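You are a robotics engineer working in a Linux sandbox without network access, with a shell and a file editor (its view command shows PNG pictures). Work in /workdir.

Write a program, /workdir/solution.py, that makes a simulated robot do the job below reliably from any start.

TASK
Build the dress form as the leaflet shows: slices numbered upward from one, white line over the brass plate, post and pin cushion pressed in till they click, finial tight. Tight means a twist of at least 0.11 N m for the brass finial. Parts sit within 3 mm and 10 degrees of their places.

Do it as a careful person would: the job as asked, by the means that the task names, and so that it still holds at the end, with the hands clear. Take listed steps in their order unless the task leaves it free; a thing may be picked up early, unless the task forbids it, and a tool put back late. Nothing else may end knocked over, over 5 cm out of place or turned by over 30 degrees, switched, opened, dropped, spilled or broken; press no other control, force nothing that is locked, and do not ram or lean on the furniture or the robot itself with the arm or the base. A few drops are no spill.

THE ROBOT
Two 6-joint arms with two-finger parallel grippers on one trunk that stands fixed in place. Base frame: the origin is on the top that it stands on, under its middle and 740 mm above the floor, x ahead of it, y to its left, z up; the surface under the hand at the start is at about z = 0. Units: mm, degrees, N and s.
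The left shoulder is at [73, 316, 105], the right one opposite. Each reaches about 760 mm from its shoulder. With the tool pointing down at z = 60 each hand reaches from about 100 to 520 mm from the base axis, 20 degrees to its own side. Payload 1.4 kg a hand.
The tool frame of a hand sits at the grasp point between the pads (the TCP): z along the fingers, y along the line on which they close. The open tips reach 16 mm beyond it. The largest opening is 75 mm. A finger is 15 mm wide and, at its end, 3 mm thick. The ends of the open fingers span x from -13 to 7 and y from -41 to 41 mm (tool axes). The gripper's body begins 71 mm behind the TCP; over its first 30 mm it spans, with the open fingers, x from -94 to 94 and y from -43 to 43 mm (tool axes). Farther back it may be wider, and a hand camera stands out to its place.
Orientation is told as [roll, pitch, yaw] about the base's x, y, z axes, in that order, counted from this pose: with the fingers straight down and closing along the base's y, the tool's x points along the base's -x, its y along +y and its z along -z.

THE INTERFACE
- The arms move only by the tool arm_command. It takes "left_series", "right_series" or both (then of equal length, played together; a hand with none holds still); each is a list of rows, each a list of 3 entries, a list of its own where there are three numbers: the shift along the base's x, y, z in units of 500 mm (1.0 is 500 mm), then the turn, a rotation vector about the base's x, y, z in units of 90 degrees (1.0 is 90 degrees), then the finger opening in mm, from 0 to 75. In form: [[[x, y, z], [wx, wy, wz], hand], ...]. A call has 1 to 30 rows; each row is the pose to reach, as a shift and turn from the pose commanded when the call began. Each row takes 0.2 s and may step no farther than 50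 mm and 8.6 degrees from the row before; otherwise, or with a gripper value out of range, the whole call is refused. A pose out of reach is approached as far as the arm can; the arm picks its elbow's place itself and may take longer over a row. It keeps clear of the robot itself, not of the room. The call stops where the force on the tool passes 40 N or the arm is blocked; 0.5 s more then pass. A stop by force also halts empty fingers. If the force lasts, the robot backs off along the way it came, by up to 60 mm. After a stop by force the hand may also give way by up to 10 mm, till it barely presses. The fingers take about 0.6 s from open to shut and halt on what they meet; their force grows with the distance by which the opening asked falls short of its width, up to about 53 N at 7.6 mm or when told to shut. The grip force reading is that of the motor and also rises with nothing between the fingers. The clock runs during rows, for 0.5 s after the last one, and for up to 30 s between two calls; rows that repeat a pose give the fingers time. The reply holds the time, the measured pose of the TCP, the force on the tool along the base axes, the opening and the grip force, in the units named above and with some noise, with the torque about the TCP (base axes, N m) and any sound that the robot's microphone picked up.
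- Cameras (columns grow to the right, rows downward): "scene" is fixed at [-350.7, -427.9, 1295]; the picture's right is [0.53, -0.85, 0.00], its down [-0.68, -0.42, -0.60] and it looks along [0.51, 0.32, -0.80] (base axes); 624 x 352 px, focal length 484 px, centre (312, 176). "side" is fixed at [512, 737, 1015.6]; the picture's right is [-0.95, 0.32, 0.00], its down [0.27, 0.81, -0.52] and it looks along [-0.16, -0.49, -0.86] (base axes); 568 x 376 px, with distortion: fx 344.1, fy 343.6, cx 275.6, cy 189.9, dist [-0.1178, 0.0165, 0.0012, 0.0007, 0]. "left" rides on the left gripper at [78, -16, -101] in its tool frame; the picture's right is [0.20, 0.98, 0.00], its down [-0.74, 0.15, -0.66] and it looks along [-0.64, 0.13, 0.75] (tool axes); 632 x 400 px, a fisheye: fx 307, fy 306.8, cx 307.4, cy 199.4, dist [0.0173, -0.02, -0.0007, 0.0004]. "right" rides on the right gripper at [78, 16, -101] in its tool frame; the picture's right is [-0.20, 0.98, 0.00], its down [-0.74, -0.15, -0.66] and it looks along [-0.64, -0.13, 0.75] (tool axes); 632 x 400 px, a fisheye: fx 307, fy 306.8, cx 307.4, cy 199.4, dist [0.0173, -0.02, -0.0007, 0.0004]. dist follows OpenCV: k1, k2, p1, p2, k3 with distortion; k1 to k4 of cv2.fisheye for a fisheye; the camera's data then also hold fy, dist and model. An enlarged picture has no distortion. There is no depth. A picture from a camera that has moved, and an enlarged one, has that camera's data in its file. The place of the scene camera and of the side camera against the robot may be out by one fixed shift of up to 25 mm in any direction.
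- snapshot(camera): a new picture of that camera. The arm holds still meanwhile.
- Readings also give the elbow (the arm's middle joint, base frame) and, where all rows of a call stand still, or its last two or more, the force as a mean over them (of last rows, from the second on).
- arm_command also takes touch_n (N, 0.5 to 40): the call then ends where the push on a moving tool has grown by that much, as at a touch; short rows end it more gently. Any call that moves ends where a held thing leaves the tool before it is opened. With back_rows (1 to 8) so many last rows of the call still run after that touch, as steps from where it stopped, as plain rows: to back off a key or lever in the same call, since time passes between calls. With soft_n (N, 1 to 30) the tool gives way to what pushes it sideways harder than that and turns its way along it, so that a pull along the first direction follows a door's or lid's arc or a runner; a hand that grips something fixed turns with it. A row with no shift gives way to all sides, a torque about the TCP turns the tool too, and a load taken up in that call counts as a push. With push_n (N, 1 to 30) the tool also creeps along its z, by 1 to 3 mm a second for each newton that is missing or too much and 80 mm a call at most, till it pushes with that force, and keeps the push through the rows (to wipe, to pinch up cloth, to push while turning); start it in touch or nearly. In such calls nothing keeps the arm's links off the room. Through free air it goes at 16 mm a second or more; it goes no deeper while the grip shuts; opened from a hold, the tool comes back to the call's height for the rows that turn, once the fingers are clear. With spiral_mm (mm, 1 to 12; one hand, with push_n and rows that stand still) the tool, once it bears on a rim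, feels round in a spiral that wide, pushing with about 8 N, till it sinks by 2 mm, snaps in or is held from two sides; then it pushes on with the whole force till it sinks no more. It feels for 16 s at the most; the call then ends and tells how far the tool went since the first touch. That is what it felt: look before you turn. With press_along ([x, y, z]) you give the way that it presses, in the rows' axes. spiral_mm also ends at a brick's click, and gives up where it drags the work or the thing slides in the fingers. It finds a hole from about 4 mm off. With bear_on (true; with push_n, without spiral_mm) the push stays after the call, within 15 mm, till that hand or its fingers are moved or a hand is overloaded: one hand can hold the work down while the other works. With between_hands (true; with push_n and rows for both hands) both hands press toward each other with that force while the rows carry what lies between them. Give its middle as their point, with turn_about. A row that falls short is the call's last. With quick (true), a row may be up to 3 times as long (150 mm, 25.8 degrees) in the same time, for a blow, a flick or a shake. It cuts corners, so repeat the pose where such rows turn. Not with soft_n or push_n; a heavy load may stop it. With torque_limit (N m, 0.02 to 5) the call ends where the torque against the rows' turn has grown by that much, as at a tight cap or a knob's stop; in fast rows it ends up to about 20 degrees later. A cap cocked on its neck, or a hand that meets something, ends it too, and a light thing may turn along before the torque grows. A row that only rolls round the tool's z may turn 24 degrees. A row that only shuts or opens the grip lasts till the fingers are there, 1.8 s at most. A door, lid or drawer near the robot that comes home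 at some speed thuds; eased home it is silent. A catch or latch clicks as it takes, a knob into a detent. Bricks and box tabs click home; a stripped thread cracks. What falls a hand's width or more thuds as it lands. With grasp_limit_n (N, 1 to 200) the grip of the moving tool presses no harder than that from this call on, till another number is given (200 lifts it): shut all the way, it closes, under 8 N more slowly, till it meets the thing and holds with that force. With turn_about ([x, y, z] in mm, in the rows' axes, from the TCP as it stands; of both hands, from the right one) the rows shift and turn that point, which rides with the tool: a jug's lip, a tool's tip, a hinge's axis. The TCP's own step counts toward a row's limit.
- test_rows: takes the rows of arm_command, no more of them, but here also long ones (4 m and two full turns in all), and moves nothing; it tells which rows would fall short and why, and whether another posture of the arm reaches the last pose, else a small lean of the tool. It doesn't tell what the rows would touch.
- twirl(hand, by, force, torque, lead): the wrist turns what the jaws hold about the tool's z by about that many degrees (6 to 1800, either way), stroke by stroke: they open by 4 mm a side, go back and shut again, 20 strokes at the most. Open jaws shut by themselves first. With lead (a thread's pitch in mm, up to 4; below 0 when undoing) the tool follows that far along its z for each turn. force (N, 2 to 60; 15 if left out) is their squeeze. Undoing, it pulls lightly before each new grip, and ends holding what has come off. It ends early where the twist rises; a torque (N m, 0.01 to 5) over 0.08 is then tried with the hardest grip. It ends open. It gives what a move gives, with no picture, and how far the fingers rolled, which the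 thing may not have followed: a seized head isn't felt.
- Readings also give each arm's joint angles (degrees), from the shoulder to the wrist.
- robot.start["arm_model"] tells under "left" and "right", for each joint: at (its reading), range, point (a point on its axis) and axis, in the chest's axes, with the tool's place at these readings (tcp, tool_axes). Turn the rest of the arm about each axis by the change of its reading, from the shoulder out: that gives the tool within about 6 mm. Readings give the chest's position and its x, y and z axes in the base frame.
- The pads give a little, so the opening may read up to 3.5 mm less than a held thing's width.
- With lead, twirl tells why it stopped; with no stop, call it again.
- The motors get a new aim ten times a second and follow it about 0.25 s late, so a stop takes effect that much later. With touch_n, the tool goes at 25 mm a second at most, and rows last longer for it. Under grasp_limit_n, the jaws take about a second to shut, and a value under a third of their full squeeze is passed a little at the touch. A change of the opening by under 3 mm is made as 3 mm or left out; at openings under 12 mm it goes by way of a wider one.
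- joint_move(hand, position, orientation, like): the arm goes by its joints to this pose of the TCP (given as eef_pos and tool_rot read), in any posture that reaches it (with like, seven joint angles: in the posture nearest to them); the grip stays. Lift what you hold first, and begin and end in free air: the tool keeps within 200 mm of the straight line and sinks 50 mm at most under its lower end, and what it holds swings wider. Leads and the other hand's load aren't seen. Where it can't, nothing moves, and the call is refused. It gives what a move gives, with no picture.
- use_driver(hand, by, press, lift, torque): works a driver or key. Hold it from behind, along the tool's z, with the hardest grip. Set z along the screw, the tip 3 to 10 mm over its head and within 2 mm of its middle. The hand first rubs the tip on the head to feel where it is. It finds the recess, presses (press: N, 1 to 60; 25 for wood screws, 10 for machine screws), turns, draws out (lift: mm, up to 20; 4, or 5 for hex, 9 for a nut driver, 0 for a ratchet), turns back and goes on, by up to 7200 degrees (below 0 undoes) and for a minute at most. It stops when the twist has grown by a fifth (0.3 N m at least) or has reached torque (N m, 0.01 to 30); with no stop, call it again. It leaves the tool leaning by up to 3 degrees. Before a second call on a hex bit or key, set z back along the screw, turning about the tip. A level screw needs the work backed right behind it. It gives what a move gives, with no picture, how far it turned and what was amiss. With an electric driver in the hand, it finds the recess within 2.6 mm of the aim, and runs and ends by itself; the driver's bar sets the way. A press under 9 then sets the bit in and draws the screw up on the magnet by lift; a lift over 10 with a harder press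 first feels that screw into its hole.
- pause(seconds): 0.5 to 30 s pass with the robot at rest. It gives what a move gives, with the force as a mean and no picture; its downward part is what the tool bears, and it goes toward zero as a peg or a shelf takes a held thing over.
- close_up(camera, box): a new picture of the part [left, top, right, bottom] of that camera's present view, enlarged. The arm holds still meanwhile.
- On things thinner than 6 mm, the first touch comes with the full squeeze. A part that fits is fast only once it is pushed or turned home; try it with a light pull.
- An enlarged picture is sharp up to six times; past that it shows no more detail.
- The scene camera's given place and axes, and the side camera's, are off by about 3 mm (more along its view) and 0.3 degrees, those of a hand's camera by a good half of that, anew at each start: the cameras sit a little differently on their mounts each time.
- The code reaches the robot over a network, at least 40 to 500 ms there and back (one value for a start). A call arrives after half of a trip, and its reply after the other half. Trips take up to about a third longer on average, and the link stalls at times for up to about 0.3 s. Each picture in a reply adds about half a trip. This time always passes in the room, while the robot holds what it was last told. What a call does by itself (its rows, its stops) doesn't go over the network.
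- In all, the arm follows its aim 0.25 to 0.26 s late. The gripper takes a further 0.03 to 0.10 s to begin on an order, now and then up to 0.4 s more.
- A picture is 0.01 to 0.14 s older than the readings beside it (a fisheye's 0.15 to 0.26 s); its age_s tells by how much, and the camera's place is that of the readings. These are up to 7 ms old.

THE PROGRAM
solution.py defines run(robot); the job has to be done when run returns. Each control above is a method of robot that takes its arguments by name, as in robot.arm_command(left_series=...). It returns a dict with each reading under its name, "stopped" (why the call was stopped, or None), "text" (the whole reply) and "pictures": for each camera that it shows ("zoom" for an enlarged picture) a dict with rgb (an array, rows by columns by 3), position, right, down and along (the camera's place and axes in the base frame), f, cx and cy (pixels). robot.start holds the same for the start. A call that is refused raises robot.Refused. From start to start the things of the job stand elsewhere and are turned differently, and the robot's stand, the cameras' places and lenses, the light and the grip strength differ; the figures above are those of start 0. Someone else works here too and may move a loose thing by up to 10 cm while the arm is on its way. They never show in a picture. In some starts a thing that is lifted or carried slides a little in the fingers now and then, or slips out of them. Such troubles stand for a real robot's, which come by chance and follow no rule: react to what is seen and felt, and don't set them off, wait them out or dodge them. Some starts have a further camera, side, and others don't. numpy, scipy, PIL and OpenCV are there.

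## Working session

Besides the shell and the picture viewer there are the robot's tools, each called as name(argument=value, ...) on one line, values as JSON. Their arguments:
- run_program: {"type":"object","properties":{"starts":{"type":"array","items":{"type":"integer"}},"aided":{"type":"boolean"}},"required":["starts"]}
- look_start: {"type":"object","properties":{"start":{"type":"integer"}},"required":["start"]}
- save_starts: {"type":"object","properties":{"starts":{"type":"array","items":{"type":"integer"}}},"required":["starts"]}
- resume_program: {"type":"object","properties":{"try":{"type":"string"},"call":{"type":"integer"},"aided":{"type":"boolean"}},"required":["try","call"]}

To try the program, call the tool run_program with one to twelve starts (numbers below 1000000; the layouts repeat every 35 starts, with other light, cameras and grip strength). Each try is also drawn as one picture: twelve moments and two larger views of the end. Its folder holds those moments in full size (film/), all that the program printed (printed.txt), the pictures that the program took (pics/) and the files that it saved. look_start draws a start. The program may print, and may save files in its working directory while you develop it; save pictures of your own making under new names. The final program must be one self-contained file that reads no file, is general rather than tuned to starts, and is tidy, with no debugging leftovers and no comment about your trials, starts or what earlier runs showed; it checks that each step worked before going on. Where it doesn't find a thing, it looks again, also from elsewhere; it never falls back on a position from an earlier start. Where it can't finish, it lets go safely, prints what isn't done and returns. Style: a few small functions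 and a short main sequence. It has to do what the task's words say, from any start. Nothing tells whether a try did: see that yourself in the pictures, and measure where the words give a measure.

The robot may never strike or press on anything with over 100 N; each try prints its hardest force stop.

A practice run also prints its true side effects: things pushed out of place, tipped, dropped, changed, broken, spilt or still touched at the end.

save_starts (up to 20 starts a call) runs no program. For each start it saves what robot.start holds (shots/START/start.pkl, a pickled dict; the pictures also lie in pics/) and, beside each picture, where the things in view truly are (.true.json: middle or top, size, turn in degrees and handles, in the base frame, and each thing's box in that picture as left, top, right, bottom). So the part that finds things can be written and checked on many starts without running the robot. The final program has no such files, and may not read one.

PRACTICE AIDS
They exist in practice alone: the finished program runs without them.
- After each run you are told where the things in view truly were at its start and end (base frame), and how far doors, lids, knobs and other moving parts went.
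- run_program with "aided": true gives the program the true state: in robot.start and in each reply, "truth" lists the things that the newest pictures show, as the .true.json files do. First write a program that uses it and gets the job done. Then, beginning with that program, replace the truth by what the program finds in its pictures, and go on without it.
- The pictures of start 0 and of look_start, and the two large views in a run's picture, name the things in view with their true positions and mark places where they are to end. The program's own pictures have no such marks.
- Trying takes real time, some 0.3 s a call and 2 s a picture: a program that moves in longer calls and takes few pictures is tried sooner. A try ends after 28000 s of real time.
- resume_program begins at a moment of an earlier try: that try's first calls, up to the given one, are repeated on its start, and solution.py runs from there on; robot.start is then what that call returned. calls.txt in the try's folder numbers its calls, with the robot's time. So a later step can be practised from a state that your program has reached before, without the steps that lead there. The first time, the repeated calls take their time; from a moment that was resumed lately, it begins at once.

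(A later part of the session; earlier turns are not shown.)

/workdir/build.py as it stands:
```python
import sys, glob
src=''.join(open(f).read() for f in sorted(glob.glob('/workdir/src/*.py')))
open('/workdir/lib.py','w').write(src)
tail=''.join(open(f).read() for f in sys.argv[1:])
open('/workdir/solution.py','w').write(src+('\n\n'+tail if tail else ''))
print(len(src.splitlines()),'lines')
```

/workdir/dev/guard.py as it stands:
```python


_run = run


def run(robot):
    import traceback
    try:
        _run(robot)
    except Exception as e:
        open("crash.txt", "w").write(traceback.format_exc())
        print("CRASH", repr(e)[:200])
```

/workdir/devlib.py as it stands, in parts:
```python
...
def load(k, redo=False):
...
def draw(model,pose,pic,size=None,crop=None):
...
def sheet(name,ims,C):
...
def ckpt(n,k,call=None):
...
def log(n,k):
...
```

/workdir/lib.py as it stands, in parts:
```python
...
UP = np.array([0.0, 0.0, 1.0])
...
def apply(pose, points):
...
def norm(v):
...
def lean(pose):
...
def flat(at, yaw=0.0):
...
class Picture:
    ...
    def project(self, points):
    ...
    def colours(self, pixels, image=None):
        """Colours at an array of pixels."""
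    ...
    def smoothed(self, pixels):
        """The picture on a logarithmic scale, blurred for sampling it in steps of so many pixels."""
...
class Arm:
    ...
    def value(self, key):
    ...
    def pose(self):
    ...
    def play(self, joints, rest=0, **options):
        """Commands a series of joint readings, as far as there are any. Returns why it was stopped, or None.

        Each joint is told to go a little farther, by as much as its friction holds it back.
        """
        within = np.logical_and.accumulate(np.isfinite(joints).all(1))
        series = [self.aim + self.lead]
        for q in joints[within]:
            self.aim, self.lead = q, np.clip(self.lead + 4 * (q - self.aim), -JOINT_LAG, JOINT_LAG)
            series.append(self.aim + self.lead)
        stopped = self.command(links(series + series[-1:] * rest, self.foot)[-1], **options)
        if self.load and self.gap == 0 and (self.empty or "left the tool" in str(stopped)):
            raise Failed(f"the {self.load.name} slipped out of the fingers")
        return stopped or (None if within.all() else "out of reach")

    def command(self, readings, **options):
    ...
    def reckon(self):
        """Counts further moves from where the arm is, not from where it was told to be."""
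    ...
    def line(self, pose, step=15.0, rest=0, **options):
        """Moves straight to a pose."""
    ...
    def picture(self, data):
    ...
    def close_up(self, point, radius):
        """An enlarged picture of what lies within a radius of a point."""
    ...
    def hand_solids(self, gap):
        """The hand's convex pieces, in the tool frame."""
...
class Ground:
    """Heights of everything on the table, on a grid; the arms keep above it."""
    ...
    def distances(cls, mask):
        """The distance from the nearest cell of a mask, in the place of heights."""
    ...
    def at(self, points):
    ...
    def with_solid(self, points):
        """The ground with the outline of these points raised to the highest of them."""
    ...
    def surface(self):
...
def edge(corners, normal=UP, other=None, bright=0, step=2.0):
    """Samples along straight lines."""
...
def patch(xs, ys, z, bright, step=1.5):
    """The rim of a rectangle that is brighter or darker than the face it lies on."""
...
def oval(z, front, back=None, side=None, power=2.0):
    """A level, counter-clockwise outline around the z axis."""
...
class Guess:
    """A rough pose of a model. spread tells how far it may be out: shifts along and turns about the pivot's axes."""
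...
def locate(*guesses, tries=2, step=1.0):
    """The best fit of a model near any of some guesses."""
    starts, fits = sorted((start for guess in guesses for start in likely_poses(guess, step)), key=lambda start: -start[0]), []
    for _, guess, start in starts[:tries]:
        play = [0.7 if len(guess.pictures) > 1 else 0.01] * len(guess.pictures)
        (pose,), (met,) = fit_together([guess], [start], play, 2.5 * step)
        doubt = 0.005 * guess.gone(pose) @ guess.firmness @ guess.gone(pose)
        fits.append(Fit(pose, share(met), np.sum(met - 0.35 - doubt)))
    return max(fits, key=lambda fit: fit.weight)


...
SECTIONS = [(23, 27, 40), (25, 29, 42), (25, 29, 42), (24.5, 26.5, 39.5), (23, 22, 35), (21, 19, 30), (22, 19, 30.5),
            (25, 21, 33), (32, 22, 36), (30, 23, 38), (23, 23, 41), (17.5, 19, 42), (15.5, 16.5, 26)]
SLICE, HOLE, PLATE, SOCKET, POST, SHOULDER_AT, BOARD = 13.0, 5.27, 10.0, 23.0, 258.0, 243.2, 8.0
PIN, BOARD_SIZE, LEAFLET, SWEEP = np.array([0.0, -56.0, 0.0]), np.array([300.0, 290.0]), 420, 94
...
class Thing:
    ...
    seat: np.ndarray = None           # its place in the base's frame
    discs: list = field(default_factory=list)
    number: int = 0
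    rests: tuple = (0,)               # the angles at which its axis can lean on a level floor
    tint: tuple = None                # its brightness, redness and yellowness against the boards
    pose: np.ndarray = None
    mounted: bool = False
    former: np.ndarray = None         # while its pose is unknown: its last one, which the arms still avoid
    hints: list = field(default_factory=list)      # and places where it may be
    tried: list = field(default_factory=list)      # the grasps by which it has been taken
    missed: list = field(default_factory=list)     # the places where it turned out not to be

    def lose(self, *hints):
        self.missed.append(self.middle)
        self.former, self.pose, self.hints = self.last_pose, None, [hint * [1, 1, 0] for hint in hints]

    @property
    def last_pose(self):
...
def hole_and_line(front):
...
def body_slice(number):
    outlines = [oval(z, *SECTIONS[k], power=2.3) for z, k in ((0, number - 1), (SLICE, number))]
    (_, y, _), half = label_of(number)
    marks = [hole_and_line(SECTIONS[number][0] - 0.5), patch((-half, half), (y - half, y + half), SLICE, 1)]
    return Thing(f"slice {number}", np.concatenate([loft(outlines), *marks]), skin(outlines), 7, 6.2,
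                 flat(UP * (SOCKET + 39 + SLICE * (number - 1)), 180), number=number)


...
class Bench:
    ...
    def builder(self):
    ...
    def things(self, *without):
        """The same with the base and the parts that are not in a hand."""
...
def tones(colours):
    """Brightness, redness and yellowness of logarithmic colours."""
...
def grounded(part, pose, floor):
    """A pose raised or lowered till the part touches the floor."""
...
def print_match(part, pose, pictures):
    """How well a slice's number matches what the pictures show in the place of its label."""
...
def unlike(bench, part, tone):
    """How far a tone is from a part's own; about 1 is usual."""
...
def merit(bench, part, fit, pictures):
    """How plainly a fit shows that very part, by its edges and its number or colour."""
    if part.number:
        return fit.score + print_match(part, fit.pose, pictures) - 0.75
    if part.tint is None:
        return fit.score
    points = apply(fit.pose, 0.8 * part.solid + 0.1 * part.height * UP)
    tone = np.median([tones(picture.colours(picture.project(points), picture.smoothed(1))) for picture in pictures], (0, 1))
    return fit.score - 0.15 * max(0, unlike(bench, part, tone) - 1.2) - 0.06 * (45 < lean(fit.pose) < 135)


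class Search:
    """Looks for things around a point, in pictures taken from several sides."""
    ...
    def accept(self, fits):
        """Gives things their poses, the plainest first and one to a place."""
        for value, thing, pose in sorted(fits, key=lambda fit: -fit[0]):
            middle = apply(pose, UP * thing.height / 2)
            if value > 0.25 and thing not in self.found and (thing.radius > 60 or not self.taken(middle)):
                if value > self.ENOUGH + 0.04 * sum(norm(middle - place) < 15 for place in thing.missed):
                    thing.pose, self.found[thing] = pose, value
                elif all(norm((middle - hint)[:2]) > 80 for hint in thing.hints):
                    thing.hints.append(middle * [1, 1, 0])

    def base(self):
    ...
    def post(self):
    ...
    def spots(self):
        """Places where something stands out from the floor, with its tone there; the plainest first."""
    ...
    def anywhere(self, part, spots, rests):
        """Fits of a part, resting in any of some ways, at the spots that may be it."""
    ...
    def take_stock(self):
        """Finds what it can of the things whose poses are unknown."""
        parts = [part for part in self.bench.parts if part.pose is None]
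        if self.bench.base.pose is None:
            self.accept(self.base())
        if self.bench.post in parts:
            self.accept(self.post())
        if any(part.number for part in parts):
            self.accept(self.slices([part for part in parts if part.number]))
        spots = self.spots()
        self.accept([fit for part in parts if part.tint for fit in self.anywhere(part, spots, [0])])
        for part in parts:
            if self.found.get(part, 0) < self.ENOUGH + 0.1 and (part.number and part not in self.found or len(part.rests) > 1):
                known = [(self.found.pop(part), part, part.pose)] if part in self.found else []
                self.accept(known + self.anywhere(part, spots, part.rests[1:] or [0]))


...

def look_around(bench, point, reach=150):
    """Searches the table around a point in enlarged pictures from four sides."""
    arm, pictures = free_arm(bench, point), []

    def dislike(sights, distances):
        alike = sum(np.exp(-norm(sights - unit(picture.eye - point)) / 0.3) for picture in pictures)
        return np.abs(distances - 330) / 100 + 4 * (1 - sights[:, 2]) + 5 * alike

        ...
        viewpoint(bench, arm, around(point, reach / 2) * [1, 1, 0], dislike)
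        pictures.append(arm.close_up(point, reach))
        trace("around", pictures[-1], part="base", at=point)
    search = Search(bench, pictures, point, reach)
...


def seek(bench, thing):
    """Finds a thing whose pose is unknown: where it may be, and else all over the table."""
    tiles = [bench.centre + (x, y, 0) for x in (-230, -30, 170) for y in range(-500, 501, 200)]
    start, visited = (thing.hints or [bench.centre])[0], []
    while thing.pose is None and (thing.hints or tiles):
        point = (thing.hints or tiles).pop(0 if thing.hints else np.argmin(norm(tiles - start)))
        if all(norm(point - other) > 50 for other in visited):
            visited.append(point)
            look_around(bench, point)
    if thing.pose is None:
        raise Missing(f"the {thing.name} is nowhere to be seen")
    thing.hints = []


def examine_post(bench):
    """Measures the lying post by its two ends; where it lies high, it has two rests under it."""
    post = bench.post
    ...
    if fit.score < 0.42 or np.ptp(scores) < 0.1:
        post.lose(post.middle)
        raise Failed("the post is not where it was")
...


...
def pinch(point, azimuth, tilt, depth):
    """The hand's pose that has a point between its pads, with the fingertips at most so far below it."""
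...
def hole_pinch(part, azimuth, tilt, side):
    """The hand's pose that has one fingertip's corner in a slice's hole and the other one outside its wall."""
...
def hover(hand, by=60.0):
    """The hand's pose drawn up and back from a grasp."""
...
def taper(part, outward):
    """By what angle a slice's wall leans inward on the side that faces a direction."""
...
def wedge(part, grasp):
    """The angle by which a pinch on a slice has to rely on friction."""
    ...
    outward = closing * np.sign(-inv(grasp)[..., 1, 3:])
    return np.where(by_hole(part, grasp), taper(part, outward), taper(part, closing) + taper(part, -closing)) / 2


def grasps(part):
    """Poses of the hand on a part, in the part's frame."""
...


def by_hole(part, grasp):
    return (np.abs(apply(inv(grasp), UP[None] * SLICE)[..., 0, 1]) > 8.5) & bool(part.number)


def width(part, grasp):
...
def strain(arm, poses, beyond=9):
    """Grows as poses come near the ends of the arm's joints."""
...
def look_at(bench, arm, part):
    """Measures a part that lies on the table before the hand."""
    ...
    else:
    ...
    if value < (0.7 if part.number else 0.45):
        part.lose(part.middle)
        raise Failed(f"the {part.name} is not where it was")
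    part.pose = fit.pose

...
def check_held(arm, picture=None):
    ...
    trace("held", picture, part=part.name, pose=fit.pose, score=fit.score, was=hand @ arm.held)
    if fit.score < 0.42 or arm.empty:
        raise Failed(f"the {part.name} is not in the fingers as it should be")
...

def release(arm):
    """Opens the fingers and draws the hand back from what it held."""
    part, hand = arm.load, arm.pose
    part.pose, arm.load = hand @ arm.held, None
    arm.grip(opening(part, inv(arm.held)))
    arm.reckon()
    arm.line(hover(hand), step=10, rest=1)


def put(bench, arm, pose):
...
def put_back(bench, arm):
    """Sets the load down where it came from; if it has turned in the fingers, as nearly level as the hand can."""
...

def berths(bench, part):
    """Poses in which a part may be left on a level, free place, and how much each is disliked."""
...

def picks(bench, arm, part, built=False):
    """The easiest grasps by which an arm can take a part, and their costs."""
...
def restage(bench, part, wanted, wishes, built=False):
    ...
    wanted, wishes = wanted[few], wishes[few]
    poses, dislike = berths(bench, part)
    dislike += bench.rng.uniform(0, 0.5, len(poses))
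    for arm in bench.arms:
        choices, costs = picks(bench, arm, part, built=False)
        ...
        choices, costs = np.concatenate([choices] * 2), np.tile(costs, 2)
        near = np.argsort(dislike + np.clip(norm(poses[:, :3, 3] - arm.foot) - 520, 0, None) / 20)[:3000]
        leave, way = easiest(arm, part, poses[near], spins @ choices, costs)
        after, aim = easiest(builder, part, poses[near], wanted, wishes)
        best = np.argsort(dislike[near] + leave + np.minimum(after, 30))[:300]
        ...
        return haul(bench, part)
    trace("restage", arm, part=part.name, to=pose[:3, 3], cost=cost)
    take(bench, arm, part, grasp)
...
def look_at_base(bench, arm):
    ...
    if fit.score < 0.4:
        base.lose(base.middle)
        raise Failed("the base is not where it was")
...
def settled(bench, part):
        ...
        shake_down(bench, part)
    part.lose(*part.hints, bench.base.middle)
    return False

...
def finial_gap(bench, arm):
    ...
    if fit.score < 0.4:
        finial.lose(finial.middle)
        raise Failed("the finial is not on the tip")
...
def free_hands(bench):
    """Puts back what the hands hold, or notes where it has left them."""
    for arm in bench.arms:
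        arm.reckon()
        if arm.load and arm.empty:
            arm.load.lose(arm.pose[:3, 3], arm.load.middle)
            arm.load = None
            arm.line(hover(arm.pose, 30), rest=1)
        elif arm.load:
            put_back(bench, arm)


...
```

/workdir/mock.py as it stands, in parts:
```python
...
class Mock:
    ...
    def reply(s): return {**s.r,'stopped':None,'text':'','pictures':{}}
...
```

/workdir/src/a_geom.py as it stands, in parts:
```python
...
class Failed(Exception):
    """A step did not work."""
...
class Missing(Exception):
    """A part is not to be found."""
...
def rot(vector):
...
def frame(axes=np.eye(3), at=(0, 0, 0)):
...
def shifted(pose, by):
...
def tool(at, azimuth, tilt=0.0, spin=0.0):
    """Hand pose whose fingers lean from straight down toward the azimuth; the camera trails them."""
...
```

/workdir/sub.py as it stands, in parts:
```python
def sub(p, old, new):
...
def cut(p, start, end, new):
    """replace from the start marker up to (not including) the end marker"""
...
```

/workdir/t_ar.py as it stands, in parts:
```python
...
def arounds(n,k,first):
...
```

```bash
cd /workdir && cat src/b_pic.py | sed -n 1,75p; sed -n 125,193p src/a_geom.py; grep -n "def calibrate" -A32 src/d_cal.py | tail -14; sed -n 1,60p dev/trace.py
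```

```text
# ---------------------------------------------------------------- pictures

def blur_for(pixels):
    return 2 ** int(np.clip(round(np.log2(pixels)), 0, 4))


@functools.lru_cache(16)
def blurred(picture, blur):
    return np.log(cv2.GaussianBlur(picture.rgb.astype(np.float32), None, 0.6 * blur) + 25)


@functools.lru_cache(10)
def edge_directions(picture, blur):
    image = blurred(picture, blur_for(blur / 2))
    across, down = (cv2.Sobel(image, cv2.CV_32F, *order, scale=max(1, blur / 2) / 4) for order in ((1, 0), (0, 1)))
    power = (across ** 2 + down ** 2).sum(2)
    directions = np.dstack([(down ** 2 - across ** 2).sum(2), -2 * (across * down).sum(2)])
    directions /= (0.5 * power + cv2.GaussianBlur(power, None, 1.5 * blur) + 0.06 ** 2)[..., None]
    return cv2.GaussianBlur(directions, None, 0.6 * blur)


class Picture:
    """A picture of a hand camera with its lens and its calibrated pose."""

    _free = _original = None

    def __init__(self, data, hand, joints, mount, gap):
        self.rgb = np.asarray(data["rgb"])
        self.hand, self.joints, self.gap = hand, joints, gap
        self.centre = np.array([data["cx"], data["cy"]]) - 0.5
        self.focal = np.array([data["f"], data.get("fy", data["f"])])
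        self.lens = data["dist"] if data.get("model") == "fisheye" else None
        axes = Rotation.from_matrix(np.transpose([data["right"], data["down"], data["along"]]))
        self.read_pose = frame(axes.as_matrix(), data["position"])
        self.pose, self.mount = self.read_pose, mount

    @property
    def eye(self):
        return self.pose[:3, 3]

    def bend(self, angle):
        return 1 + np.polyval([*self.lens[::-1], 0], angle ** 2)

    def pixels(self, local):
        if self.lens is None:
            plane = local[..., :2] / np.maximum(local[..., 2:], 1e-3)
        else:
            angle = np.minimum(np.arctan2(norm(local[..., :2]), local[..., 2]), 1.5)
            plane = unit(local[..., :2]) * (angle * self.bend(angle))[..., None]
        return np.clip(plane * self.focal + self.centre, -9000, 9000)

    def project(self, points):
        return self.pixels(apply(inv(self.pose), points))

    def rays(self, pixels):
        """Directions in the camera's own axes."""
        plane = (np.asarray(pixels, float) - self.centre) / self.focal
        if self.lens is None:
            return unit(np.concatenate([plane, np.ones_like(plane[..., :1])], -1))
        angle = radius = norm(plane)
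        for _ in range(6):
            angle = radius / self.bend(angle)
        return np.concatenate([unit(plane) * np.sin(angle)[..., None], np.cos(angle)[..., None]], -1)

    def cover(self, solids, margin=1.5):
        """Mask of the pixels within a margin (mm) of convex solids, each given by points on it."""
        mask = np.zeros(self.rgb.shape[:2], np.uint8)
        distance = max([norm(solid - self.eye).mean() for solid in solids[:1]] + [100])
        for solid in solids:
            cv2.fillConvexPoly(mask, cv2.convexHull(self.project(solid).astype(np.int32)), 1)
        return cv2.distanceTransform(1 - mask, cv2.DIST_L2, 3) <= margin * self.focal[0] / distance

    @property
    return grid[skin]


def box(xs, ys, zs):
    return np.array([[[(x, y, z) for z in zs] for y in ys] for x in xs], float)


# ---------------------------------------------------------------- the arm's build

SHOULDER = np.array([20.0, 0.0, 105.0])
UPPER_ARM, FOREARM, FOREARM_BEND, WRIST_LINK = 264.0, 252.2, 13.76, 74.0
WRIST_TO_TCP = np.array([44.0, 0.0, 166.3])
JOINT_LOW = np.array([-140.0, -88, 16, -88, -88, -118])
JOINT_HIGH = np.array([140.0, 118, 175, 88, 88, 118])
JOINT_STIFFNESS = np.radians([80.0, 80, 80, 10, 10, 10])
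JOINT_LAG = np.array([0.15, 0.27, 0.1, 0.3, 0.22, 0.25])
FINGER_SECTIONS = [(16, -9, 7, 3), (6, -14, 7, 5), (-20, -36, 8, 12), (-48, -66, 10, 19),
                   (-62, -94, 11, 23), (-78, -94, 11, 23)]


def links(q, foot):
    """Shoulder, elbow, forearm end, wrist and tool pose for joint angles q."""
    q = np.asarray(q, float)
    swing = frame(rot(q[..., :1] * UP), foot)

    def pitched(angle):
        return frame(rot(angle[..., None] * [0, 1, 0]))

    shoulder = swing @ frame(at=SHOULDER) @ pitched(q[..., 1])
    elbow = shoulder @ frame(at=UP * UPPER_ARM) @ pitched(q[..., 2] - FOREARM_BEND)
    end = elbow @ frame(at=UP * FOREARM) @ pitched(q[..., 3] + FOREARM_BEND - 180)
    wrist = end @ frame(at=-UP * WRIST_LINK) @ frame(rot(q[..., 4:5] * [1, 0, 0]))
    hand = wrist @ frame(rot(q[..., 5:6] * UP) @ DOWN) @ frame(at=WRIST_TO_TCP)
    return shoulder, elbow, end, wrist, hand


def solve_joints(pose, foot):
    """Joint angles for a tool pose; nan where it is out of reach."""
    wrist = pose[..., :3, 3] - pose[..., :3, :3] @ WRIST_TO_TCP - foot
    yaw = heading(wrist)
    m = rot(-yaw[..., None] * UP) @ pose[..., :3, :3] @ DOWN
    pitch = np.arctan2(m[..., 0, 2], m[..., 2, 2])
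    out = norm(wrist[..., :2]) + WRIST_LINK * np.sin(pitch) - SHOULDER[0]
    high = wrist[..., 2] + WRIST_LINK * np.cos(pitch) - SHOULDER[2]
    cosine = (out ** 2 + high ** 2 - UPPER_ARM ** 2 - FOREARM ** 2) / (2 * UPPER_ARM * FOREARM)
    bend = np.arccos(np.where(np.abs(cosine) <= 1, cosine, np.nan))
    lift = np.arctan2(out, high) - np.arctan2(FOREARM * np.sin(bend), UPPER_ARM + FOREARM * np.cos(bend))
    bend = bend + np.radians(FOREARM_BEND)
    rest = [lift, bend, np.pi + pitch - lift - bend, np.arcsin(np.clip(-m[..., 1, 2], -1, 1)),
            np.arctan2(m[..., 1, 0], m[..., 1, 1])]
    return np.stack([yaw, *np.degrees(rest)], -1)


def leeway(q):
    """How far each joint is from its ends; toward the stretched elbow, that counts by the reach that is left."""
    left = np.minimum(q - JOINT_LOW, JOINT_HIGH - q)
    left[..., 2] = np.minimum(left[..., 2], (q[..., 2] - FOREARM_BEND) ** 2 / 160 - 1.1)
    return left


def finger_solids(gap):
    """Convex pieces of both fingers, in the tool frame."""
    return [np.array([[[(x, side * (gap / 2 + y), z) for y in (0, thick)] for x in (back, front)]
                      for z, back, front, thick in pair])
            for side in (-1, 1) for pair in zip(FINGER_SECTIONS, FINGER_SECTIONS[1:])]


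PALM = box((-94, 12), (-45, 45), (-95, -71))
MOTOR = box((-85, -12), (-31, 31), (-195, -95))
83-        miss = np.einsum("nij,nj->ni", across, away)
84-        by_point = across - miss[:, :, None] * away[:, None] / norm(away)[:, None, None] ** 2
85-        by_camera = np.concatenate([-by_point, np.radians(np.cross(by_point, away[:, None]))], 2)
86-        weight = 4 / (1 + (norm(miss) / max(0.7, 20 * 0.65 ** step)) ** 2)
87-        camera_step, point_step = bundle_step(by_camera, by_point, miss, weight, shot, point,
88-                                              slopes.reshape(6 * count, -1), values, spread)
89-        values, points = values + camera_step, points + point_step
90-    for k, arm in enumerate(arms):
91-        arm.errors = values[size * k:size * (k + 1)]
92-    for picture, pose, k in zip(pictures, poses, owner):
93-        picture.pose, picture.mount, picture._free = pose, arms[k].mount(), None
94-    good = norm(miss) < 1.0
95-    if min(good[np.array(owner)[shot] == k].sum() for k in range(len(arms))) < 150:
96-        raise Failed("the pictures do not agree well enough to calibrate the arms")
LOG = []
OUT = open("trace.txt", "w")


def trace(tag, what, **more):
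    import pickle
    np.set_printoptions(suppress=True, precision=1, linewidth=250)
    if isinstance(what, Picture):
        strip = lambda p: {**p.__dict__, "_free": None, "_original": None, "mask": np.packbits(p.free), "rgb": cv2.imencode(".jpg", p.rgb, [1, 97, cv2.IMWRITE_JPEG_SAMPLING_FACTOR, cv2.IMWRITE_JPEG_SAMPLING_FACTOR_444])[1]}
        if "side" in more:
            more["side"] = strip(more["side"])
        with open("log.pkl", "ab") as f:
            pickle.dump((tag, strip(what), more), f)
        line = f"#{len(LOG)} {tag} {more.get('part')} score {more.get('score', 0):.2f}"
        LOG.append(tag)
        if "pose" in more:
            line += f" at {more['pose'][:3, 3]} lean {lean(more['pose']):.0f}"
        if "was" in more:
            line += f" moved {(more['pose'] - more['was'])[:3, 3]} {rotvec(more['pose'] @ inv(more['was']))}"
        if "target" in more:
            line += f" | {more['target'][0]} {more['target'][1][:3, 3]} {more['target'][2]:.2f}"
    elif isinstance(what, Arm):
        line = f"{tag} {what.name} t={what.reply.get('t')} {what.pose[:3, 3]} F{what.value('wrist_force')} gap {what.value('finger_gap')} " + " ".join(
            f"{k}={np.round(v, 1) if not isinstance(v, str) else v}" for k, v in more.items())
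    else:
        line = f"{tag} {what} {more}"
    print(line, file=OUT, flush=True)




class Counted:
    def __init__(self, robot, first=0):
        self._robot, self.calls, self.last = robot, first, robot.start
        self.start, self.Refused = robot.start, robot.Refused

    def __getattr__(self, name):
        def call(**k):
            reply = getattr(self._robot, name)(**k)
            self.calls += 1
            self.last = reply if "left_eef_pos" in reply else self.last
            heard = [l for l in reply.get("text", "").splitlines() if l.startswith("heard")]
            if "out of reach" in reply.get("text", ""):
                print("!! short", self.calls, [l[:400] for l in reply["text"].splitlines() if "out of reach" in l], file=OUT, flush=True)
            if heard or reply.get("stopped"):
                print(f"!! call {self.calls} t={reply.get('t')} {heard} {reply.get('stopped')}", file=OUT, flush=True)
            return reply
        return call


def plain(o):
    if isinstance(o, Picture):
        return ("Picture", {**o.__dict__, "_free": None, "_smoothed": {}})
    if isinstance(o, Ground):
        return ("Ground", o.heights.astype(np.float16))
    return ("raw", o)


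def unplain(o):
    if o[0] == "Picture":
```

```bash
cd /workdir && export OMP_NUM_THREADS=1 OPENBLAS_NUM_THREADS=1 && cat > e1.py <<'E'
from sub import *
sub('b_',"""    _free = _original = None
""","""    _free = _original = None
    play = 0.7                        # by how much it may disagree with other pictures (mm)
""")
sub('e_',"play = [0.7 if len(guess.pictures) > 1 else 0.01] * len(guess.pictures)","play = [picture.play if len(guess.pictures) > 1 else 0.01 for picture in guess.pictures]")
E
python3 e1.py; python3 build.py dev/trace.py dev/full.py dev/guard.py; cat > t_pl.py <<'E'
from t_ar import *
import time
lib.trace=lambda *a,**k:None
for n,k,first,name in [(39,13,369,'finial'),(39,13,375,'finial'),(39,11,None,'neck'),(39,12,None,'stem')]:
    L=log(n,k)
    if first is None: first=next(i for i,(t,p,m) in enumerate(L) if m.get('part')==name and t=='look')
    A=arounds(n,k,first)[:4]
    for play in (0.7,2,3.5):
        b=ckpt(n,k); part=next(p for p in b.parts if p.name==name); part.pose=None; part.mounted=False; part.missed=[]
        for i,p,m in A: p.play=play; p._free=None
        S=Search(b,[p for i,p,m in A],A[0][2]['at'],150); sp=S.spots()
        out=[]
        for q in b.parts:
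            if q.tint:
                fits=sorted(S.anywhere(q,sp,q.rests),key=lambda f:-f[0])[:(3 if q is part else 1)]
                out+=[f"{q.name[-6:]} {v:.2f}{apply(pose,UP*q.height/2)[:2].round().astype(int)}l{lean(pose):.0f}" for v,_,pose in fits]
        print(k,name,play,'; '.join(out),flush=True)
E
timeout 570 python3 t_pl.py
```

```text
2559 lines
13 finial 0.7 collar 0.19[449  -6]l1; stem 0.15[494  81]l155; neck 0.21[521 127]l112; k ring 0.14[492  87]l32; finial 0.55[449  -9]l1; finial 0.53[449  -9]l1; finial 0.28[446 -12]l90
13 finial 2 collar 0.18[449  -7]l1; stem 0.16[494  81]l155; neck 0.21[519 127]l113; k ring 0.14[490 -58]l1; finial 0.57[449  -9]l1; finial 0.56[450  -9]l1; finial 0.28[452  -6]l89
13 finial 3.5 collar 0.18[449  -7]l0; stem 0.15[494  82]l155; neck 0.22[518 125]l107; k ring 0.14[498  89]l24; finial 0.59[450  -9]l0; finial 0.58[450  -9]l1; finial 0.29[452  -6]l89
13 finial 0.7 collar 0.18[439   0]l0; stem 0.13[488  23]l9; neck 0.18[517 130]l91; k ring 0.19[ 339 -117]l90; finial 0.36[438  -3]l1; finial 0.35[438  -3]l0; finial 0.24[441  -2]l90
13 finial 2 collar 0.19[439   0]l0; stem 0.12[488  23]l9; neck 0.22[518 130]l91; k ring 0.22[ 339 -116]l91; finial 0.42[438  -3]l2; finial 0.38[438  -3]l2; finial 0.23[441  -2]l90
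13 finial 3.5 collar 0.18[439   0]l1; stem 0.11[490  37]l8; neck 0.22[517 131]l91; k ring 0.21[ 340 -115]l90; finial 0.39[438  -3]l2; finial 0.38[438  -3]l1; finial 0.24[441  -2]l90
11 neck 0.7 stem 0.21[428 289]l180; neck 0.58[408 211]l1; neck 0.28[403 211]l91; neck 0.25[407 217]l1; k ring 0.65[432 286]l0
11 neck 2 stem 0.23[428 288]l180; neck 0.62[408 211]l0; neck 0.31[403 211]l91; neck 0.23[408 217]l1; k ring 0.64[432 286]l0
```

```bash
cd /workdir && export OMP_NUM_THREADS=1 OPENBLAS_NUM_THREADS=1 && cat > t_pl.py <<'E'
from t_ar import *
lib.trace=lambda *a,**k:None
b=ckpt(39,13); f=b.finial; ims=[]
for first,pt in ((369,(449,-9,8)),(375,(438,-3,8))):
    A=[p for i,p,m in arounds(39,13,first)[:4]]
    for p in A:
        fit=locate(Guess(f,flat(np.array(pt,float)),[p],(5,5,.5,.1,.1,.1)),step=1.5)
        pts=apply(fit.pose,0.8*f.solid+.1*f.height*UP); tone=np.median(tones(p.colours(p.project(pts),p.smoothed(1))),0)
        print(fit.pose[:3,3],round(fit.score,2),tone-b.wood,round(unlike(b,f,tone),2),p.rgb.shape,round(norm(p.eye-pt)/p.focal[0],2),round(norm(p.eye-pt)))
        ims.append(draw(f,fit.pose,p,250,25))
print(f.tint); sheet('a',ims,4)
E
timeout 570 python3 t_pl.py
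```

```text
[449.22  -9.19   7.97] 0.62 [0.11 0.05 0.65] 0.48 (632, 632, 3) 0.61 350
[451.24  -9.85   7.99] 0.49 [0.11 0.05 0.67] 0.52 (632, 632, 3) 0.57 281
[448.94  -9.59   7.93] 0.48 [0.05 0.05 0.61] 0.33 (632, 632, 3) 0.43 212
[450.31 -10.85   7.98] 0.58 [0.1  0.05 0.61] 0.35 (632, 632, 3) 0.61 350
[438.18  -3.43   7.99] 0.33 [0.06 0.01 0.6 ] 0.15 (632, 632, 3) 0.6 346
[438.77  -2.61   7.99] 0.43 [0.09 0.01 0.61] 0.27 (632, 632, 3) 0.55 272
[439.45  -4.58   8.02] 0.47 [0.07 0.01 0.58] 0.13 (632, 632, 3) 0.61 349
[437.59  -4.33   7.97] 0.28 [0.01 0.02 0.59] 0.17 (632, 632, 3) 0.43 212
(0.05, 0.02, 0.57)
```

View /workdir/v/a.png

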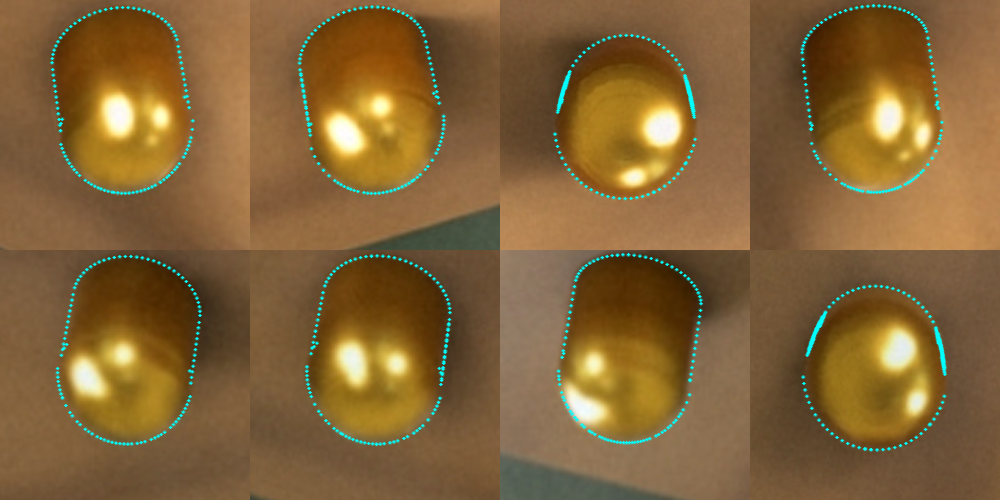

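```bash
cd /workdir && export OMP_NUM_THREADS=1 OPENBLAS_NUM_THREADS=1 && cat > e1.py <<'E'
from sub import *
# hints with chances
sub('f_',"""    hints: list = field(default_factory=list)      # and places where it may be
""","""    hints: list = field(default_factory=list)      # and where it may be: chance, place and how far from it
""")
sub('f_',"""    def lose(self, *hints):
        self.missed.append(self.middle)
        self.former, self.pose, self.hints = self.last_pose, None, [hint * [1, 1, 0] for hint in hints]
""","""    def lose(self, *places):
        self.hints = [(0.3, place * [1, 1, 0], 150) for place in (*places, self.middle)]
        self.former, self.pose = self.last_pose, None

    def miss(self):
        self.missed.append(self.middle)
        self.lose()
""")
sub('f_',"""    marks = [hole_and_line(SECTIONS[number][0] - 0.5), patch((-half, half), (y - half, y + half), SLICE, 1)]
""","""    below = edge([(x * HOLE, y * HOLE, 0) for x, y in ((1, 1), (1, -1), (-1, -1), (-1, 1), (1, 1))], -UP, step=1.5)
    marks = [hole_and_line(SECTIONS[number][0] - 0.5), patch((-half, half), (y - half, y + half), SLICE, 1), below]
""")
sub('c_',"""        if self.load and self.gap == 0 and (self.empty or "left the tool" in str(stopped)):
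            raise Failed(f"the {self.load.name} slipped out of the fingers")
        return stopped or (None if within.all() else "out of reach")
""","""        self.feel_load()
        return stopped or (None if within.all() else "out of reach")

    def feel_load(self):
        if self.load and (self.value("finger_gap") < 3 or "left the tool" in str(self.reply["stopped"])):
            part, self.load = self.load, None
            part.lose(self.pose[:3, 3])
            raise Failed(f"the {part.name} slipped out of the fingers")
""")
sub('c_',"""    @property
    def empty(self):
        return self.value("finger_gap") < 3

""","")
sub('i_',"if fit.score < 0.42 or arm.empty:","if fit.score < 0.42:")
sub('k_','''    """Puts back what the hands hold, or notes where it has left them."""
    for arm in bench.arms:
        arm.reckon()
        if arm.load and arm.empty:
            arm.load.lose(arm.pose[:3, 3], arm.load.middle)
            arm.load = None
            arm.line(hover(arm.pose, 30), rest=1)
        elif arm.load:
            put_back(bench, arm)
''','''    """Puts back what the hands still hold."""
    for arm in bench.arms:
        arm.reckon()
        if arm.gap == 0:
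            with contextlib.suppress(Failed):
                arm.line(shifted(arm.pose, 30 * UP), step=6, rest=1)
        if arm.load:
            put_back(bench, arm)
''')
sub('i_',"""        part.lose(part.middle)
        raise Failed(f"the {part.name} is not where it was")""","""        part.miss()
        raise Failed(f"the {part.name} is not where it was")""")
sub('i_',"""        part.lose(part.middle)
        raise Failed(f"no way""","""        part.miss()
        raise Failed(f"no way""")
sub('j_',"base.lose(base.middle)","base.lose()")
sub('j_',"post.lose(post.middle)","post.lose()")
sub('j_',"finial.lose(finial.middle)","finial.lose()")
sub('h_view',"post.lose(post.middle)","post.miss()")
sub('j_',"    part.lose(*part.hints, bench.base.middle)\n","    part.hints.append((0.3, bench.base.middle * [1, 1, 0], 150))\n    part.pose = None\n")
cut('h_view',"def seek(","def examine_post",'''def seek(bench, thing):
    """Finds a thing whose pose is unknown: where it may be, and else all over the table."""
    start, visited = thing.hints[0][1] if thing.hints else bench.centre, []
    tiles = [bench.centre + (x, y, 0) for x in (-230, -30, 170) for y in range(-500, 501, 200)]
    thing.hints += [(0.27 - norm(tile - start) / 20000, tile, 150) for tile in tiles]
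    while thing.pose is None and thing.hints and len(visited) < 40:
        _, point, reach = thing.hints.pop(np.argmax([hint[0] for hint in thing.hints]))
        if all(norm(point - other) > reach / 3 or far > reach for other, far in visited):
            visited.append((point, reach))
            look_around(bench, point, reach)
    if thing.pose is None:
        raise Missing(f"the {thing.name} is nowhere to be seen")
    thing.hints = []


''')
sub('h_view',"def look_around(bench, point, reach=150):","def look_around(bench, point, reach):")
sub('h_view',"""        pictures.append(arm.close_up(point, reach))
""","""        pictures.append(arm.close_up(point + 10 * UP, reach))
        pictures[-1].play = 2.0
""")
sub('h_ufind',"""            if value > 0.25 and thing not in self.found and""","""            if value > 0.2 and thing not in self.found and""")
sub('h_ufind',"""                elif all(norm((middle - hint)[:2]) > 80 for hint in thing.hints):
                    thing.hints.append(middle * [1, 1, 0])
""","""                else:
                    thing.hints.append((value, middle * [1, 1, 0], min(thing.radius + 45, 150)))
""")
sub('h_ufind',"""    if part.number:
        return fit.score + print_match(part, fit.pose, pictures) - 0.75
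""","""    if part.number and lean(fit.pose) > 90:
        face = apply(fit.pose, np.multiply.outer([0.5, 0.65, 0.8], part.solid * [1, 1, 0]).reshape(-1, 3))
        shades = [picture.colours(picture.project(face), picture.smoothed(1))[:, 2].std() for picture in pictures]
        return fit.score - 2 * max(0, min(shades) - 0.1)
    if part.number:
        return fit.score + print_match(part, fit.pose, pictures) - 0.75
""")
sub('h_ufind',"by its edges and its number or colour.","by its edges and its blank underside, its number or its colour.")
sub('h_ufind',"part.rests[1:] or [0]))","part.rests[1:] or [0, 180][:1 + bool(part.tried)]))")
# turning over
cut('i_',"def grasps(part):","def by_hole",'''def slice_grasps(part, azimuths):
    middle = (part.solid.min(0) + part.solid.max(0)) / 2 * [1, 0, 0]
    outer = itertools.product([middle + UP * (part.waist + up) for up in (0, 3)], azimuths, range(-40, 55, 5))
    inner = itertools.product(azimuths, range(25, 55, 5), (1, -1))
    found = np.array([pinch(*way, part.depth) for way in outer] + [hole_pinch(part, *way) for way in inner])
    return found[(width(part, found) < 67) & (wedge(part, found) < np.where(by_hole(part, found), 10, 14))]


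def grasps(part):
    """Poses of the hand on a part, in the part's frame."""
    if part.name == "post":
        ways = itertools.product(np.outer(range(110, 171, 15), UP), range(0, 360, 90), [*range(-100, -40, 5), *range(60, 105, 5)])
        return np.array([tool(*way) for way in ways]) @ frame(at=-12 * UP)
    if part.number:
        flip, found = frame(rot([180, 0, 0]), UP * SLICE), slice_grasps(part, range(0, 360, 90))
        overturned = replace(part, solid=apply(flip, part.solid[::-1]))
        return found if lean(part.pose) < 90 else np.concatenate([found, flip @ slice_grasps(overturned, (90, 270))])
    tilts = range(-30, 55, 5) if lean(part.pose) < 45 else range(-180, 180, 10)
    ways = itertools.product([UP * (part.waist + up) for up in (0, 2)], range(0, 360, 15), tilts)
    return np.array([pinch(*way, part.depth) for way in ways])


''')
sub('i_',"""    return np.where(by_hole(part, grasp), taper(part, outward), taper(part, closing) + taper(part, -closing)) / 2
""","""    angle = np.where(by_hole(part, grasp), taper(part, outward), taper(part, closing) + taper(part, -closing)) / 2
    return angle * np.sign(-grasp[..., 2, 2])
""")
sub('i_',"""    release(arm)
    part.pose = pose
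    look_at(bench, arm, part)
""","""    release(arm)
    part.pose = pose
    if part.number and 45 < lean(pose) < 135:
        part.lose()
    else:
        with contextlib.suppress(Failed):
            look_at(bench, arm, part)
    seek(bench, part)
""")
cut('i_',"def berths(","def picks",'''def stances(part):
    """Ways to leave a part: turn, height over the floor and dislike. An overturned slice is left to topple right side up."""
    if lean(part.pose) < 45:
        return [((0, 0, 0), 0, 0)]
    if part.number:
        return [((side * angle, 0, 0), 12, (angle - 60) / 3) for angle in (60, 65, 70, 75) for side in (1, -1)] + [((180, 0, 0), 0, 20)]
    return [((0, rest, 0), 0, 8 * bool(rest)) for rest in part.rests[:2]]


def berths(bench, part):
    """Poses in which a part may be left on a level, free place, and how much each one's place and stance are disliked."""
    floor, centre = bench.floor, bench.base.pose[:3, 3]
    steps = cv2.morphologyEx(floor.heights, cv2.MORPH_GRADIENT, np.ones((3, 3))) > 2
    level, room = Ground.distances(steps), Ground.distances(bench.things(part).with_solid(oval(1, SWEEP) + centre).heights > 0)
    spots, found = floor.surface[105::10, ::10].reshape(-1, 3), []
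    spots = spots[(room.at(spots) > 20) & (norm(spots - bench.builder.foot) < 620)]
    for (turn, height, dislike), yaw in itertools.product(stances(part), range(0, 360, 20)):
        stance = grounded(part, frame(rot(UP * yaw) @ rot(turn)) @ frame(at=-UP * part.height / 2), Ground())
        points = spots[:, None] + apply(stance, part.solid)
        around = room.at(points).min(1)
        good = (level.at(points).min(1) > 6) & (around > 12)
        found.append((shifted(stance, spots[good] + height * UP), 40 / np.minimum(around[good], 80), np.full(good.sum(), dislike)))
    poses, places, dislike = map(np.concatenate, zip(*found))
    places += np.abs(norm(poses[:, :3, 3] - bench.builder.foot) - 340) / 150 + norm(poses[:, :3, 3] - part.middle) / 600
    return poses, places + bench.rng.uniform(0, 0.5, len(poses)), dislike


def easiest(arm, floor, poses, choices, costs):
    """For each pose of a part, the grasp that suits the arm best on a bare floor: its cost and its index."""
    if len(poses) > 500:
        return map(np.concatenate, zip(*(easiest(arm, floor, half, choices, costs) for half in np.array_split(poses, 2))))
    hands = poses[:, None] @ choices
    corners = np.reshape(arm.hand_solids(30)[-5:], (-1, 3))
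    lowest = (hands[..., 2, :3] @ corners.T).min(-1) + hands[..., 2, 3]
    fits = (lowest > floor.at(poses[:, None, :3, 3])) & (np.abs(hands[..., 2, 1]) < 0.2)
    total = np.full(fits.shape, np.inf)
    total[fits] = strain(arm, hands[fits], np.inf)
    return (total + costs).min(1), (total + costs).argmin(1)


''')
sub('i_',"""    poses, dislike = berths(bench, part)
    dislike += bench.rng.uniform(0, 0.5, len(poses))
""","""    poses, places, dislike = berths(bench, part)
    dislike = dislike + places
""")
sub('i_',"near = np.argsort(dislike + np.clip","near = np.argsort(places + np.clip")
sub('i_',"easiest(arm, part, poses[near]","easiest(arm, bench.floor, poses[near]")
sub('i_',"easiest(builder, part, poses[near]","easiest(builder, bench.floor, poses[near]")
sub('i_',"to=pose[:3, 3], cost=cost)","to=pose[:3, 3], cost=cost, lean=[lean(part.pose), lean(pose)], tilt=[180 - lean(part.pose @ grasp), 180 - lean(pose @ grasp)])")
E
python3 e1.py; sed -n 1,25p src/a_geom.py; cat sub.py; sed -n 60,120p dev/trace.py; cat dev/guard.py; grep -n "\.empty\|\.hints" src/*.py dev/trace.py dev/full.py mock*.py | cut -c1-110
```

```text
"""Builds the dress form with the two arms and their hand cameras.

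Lengths are in mm, angles in degrees, poses are 4 x 4 matrices in the base frame.
"""
import contextlib
import copy
import functools
import itertools
import re
from dataclasses import dataclass, field

import cv2
import numpy as np
from scipy import ndimage
from scipy.linalg import block_diag
from scipy.spatial.transform import Rotation

UP = np.array([0.0, 0.0, 1.0])
DOWN = np.diag([-1.0, 1.0, -1.0])


class Failed(Exception):
    """A step did not work."""


def sub(p, old, new):
    p=p if '/' in p or p.endswith('.py') else [f for f in __import__('glob').glob('/workdir/src/*.py') if f.split('/')[-1].startswith(p)][0]
    s=open(p).read(); assert s.count(old)==1,(p,old,s.count(old)); open(p,'w').write(s.replace(old,new))
def cut(p, start, end, new):
    """replace from the start marker up to (not including) the end marker"""
    p=[f for f in __import__('glob').glob('/workdir/src/*.py') if f.split('/')[-1].startswith(p)][0]
    s=open(p).read(); assert s.count(start)==1,(p,start,s.count(start)); i=s.index(start); j=s.index(end,i+1) if end else len(s)
    open(p,'w').write(s[:i]+new+s[j:])
    if o[0] == "Picture":
        p = Picture.__new__(Picture)
        p.__dict__.update(o[1])
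        return p
    return Ground(o[1]) if o[0] == "Ground" else o[1]


def checkpoint(bench, name):
    import pickle, time
    robot = bench.arms[0].robot
    robot.pause(seconds=0.5)
    state = dict(calls=robot.calls, t=robot.last.get("t"), start=(robot.start["arm_model"], {k: v for k, v in robot.start.items() if k not in ("pictures", "truth")}, {n: robot.start["pictures"][n] for n in ("left", "right")}), key=list(robot.last["left_eef_pos"]) + list(robot.last["right_eef_pos"]), name=name,
                 arms=[{k: plain(v) for k, v in a.__dict__.items() if k not in ("robot", "reply", "load", "fisheye")} for a in bench.arms],
                 loads=[a.load and a.load.name for a in bench.arms],
                 bench={k: plain(v) for k, v in bench.__dict__.items() if isinstance(v, (Ground, float, int, np.ndarray))},
                 parts=[{k: v for k, v in p.__dict__.items() if k not in ("shape", "solid", "seat", "waist", "depth", "discs")} for p in bench.parts + [bench.base]])
    import gzip
    pickle.dump(state, gzip.open(f"ckpt_{robot.calls}_{state['t']}.pkz", "wb", 1))
    print(f"== checkpoint call {robot.calls} t={state['t']} cpu={time.process_time():.0f} before {name}", file=OUT, flush=True)


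def restored(robot):
    import pickle, glob, gzip
    now = robot.start
    for f in sorted(glob.glob("/workdir/runs/*/ckpt_*.pkz"), reverse=True):
        if abs(float(f[:-4].split("_")[-1]) - now["t"]) > 0.3:
            continue
        state = pickle.load(gzip.open(f, "rb"))
        if abs(state["t"] - now["t"]) < 0.3 and np.abs(np.subtract(state["key"], list(now["left_eef_pos"]) + list(now["right_eef_pos"]))).max() < 1:
            break
    else:
        assert now["t"] < 5, "no checkpoint here"
        return None
    import os
    calls = [int(l.split()[0]) for l in open(os.path.dirname(f) + "/calls.txt") if "pause" in l and abs(float(l.split()[1]) - state["t"]) < 0.3]
    robot = Counted(robot, calls[0])
    robot.start = {**state["start"][1], "pictures": state["start"][2]}
    bench = Bench(robot)
    for arm, d, load in zip(bench.arms, state["arms"], state["loads"]):
        arm.__dict__.update({k: unplain(v) for k, v in d.items()})
        arm.reply, arm.load = now, next((p for p in bench.parts if p.name == load), None)
        if arm.aim.ndim == 2:
            arm.reckon()
    bench.__dict__.update({k: unplain(v) for k, v in state["bench"].items()})
    for p, d in zip(bench.parts + [bench.base], state["parts"]):
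        p.__dict__.update(d)
    print("restored", f, state["name"], file=OUT, flush=True)
    return bench


_run = run


def run(robot):
    import traceback
    try:
        _run(robot)
    except Exception as e:
        open("crash.txt", "w").write(traceback.format_exc())
        print("CRASH", repr(e)[:200])
src/f_things.py:46:        self.hints = [(0.3, place * [1, 1, 0], 150) for place in (*places, self.middle)]
src/h_ufind.py:107:                    thing.hints.append((value, middle * [1, 1, 0], min(thing.radius + 45, 1
src/h_view.py:60:    start, visited = thing.hints[0][1] if thing.hints else bench.centre, []
src/h_view.py:62:    thing.hints += [(0.27 - norm(tile - start) / 20000, tile, 150) for tile in tiles]
src/h_view.py:63:    while thing.pose is None and thing.hints and len(visited) < 40:
src/h_view.py:64:        _, point, reach = thing.hints.pop(np.argmax([hint[0] for hint in thing.hints]))
src/h_view.py:70:    thing.hints = []
src/j_job.py:389:    part.hints.append((0.3, bench.base.middle * [1, 1, 0], 150))
mockall.py:21:        if part.pose is None: part.pose=shifted(last[part.name],2*(part.hints[0]-apply(last[part
```

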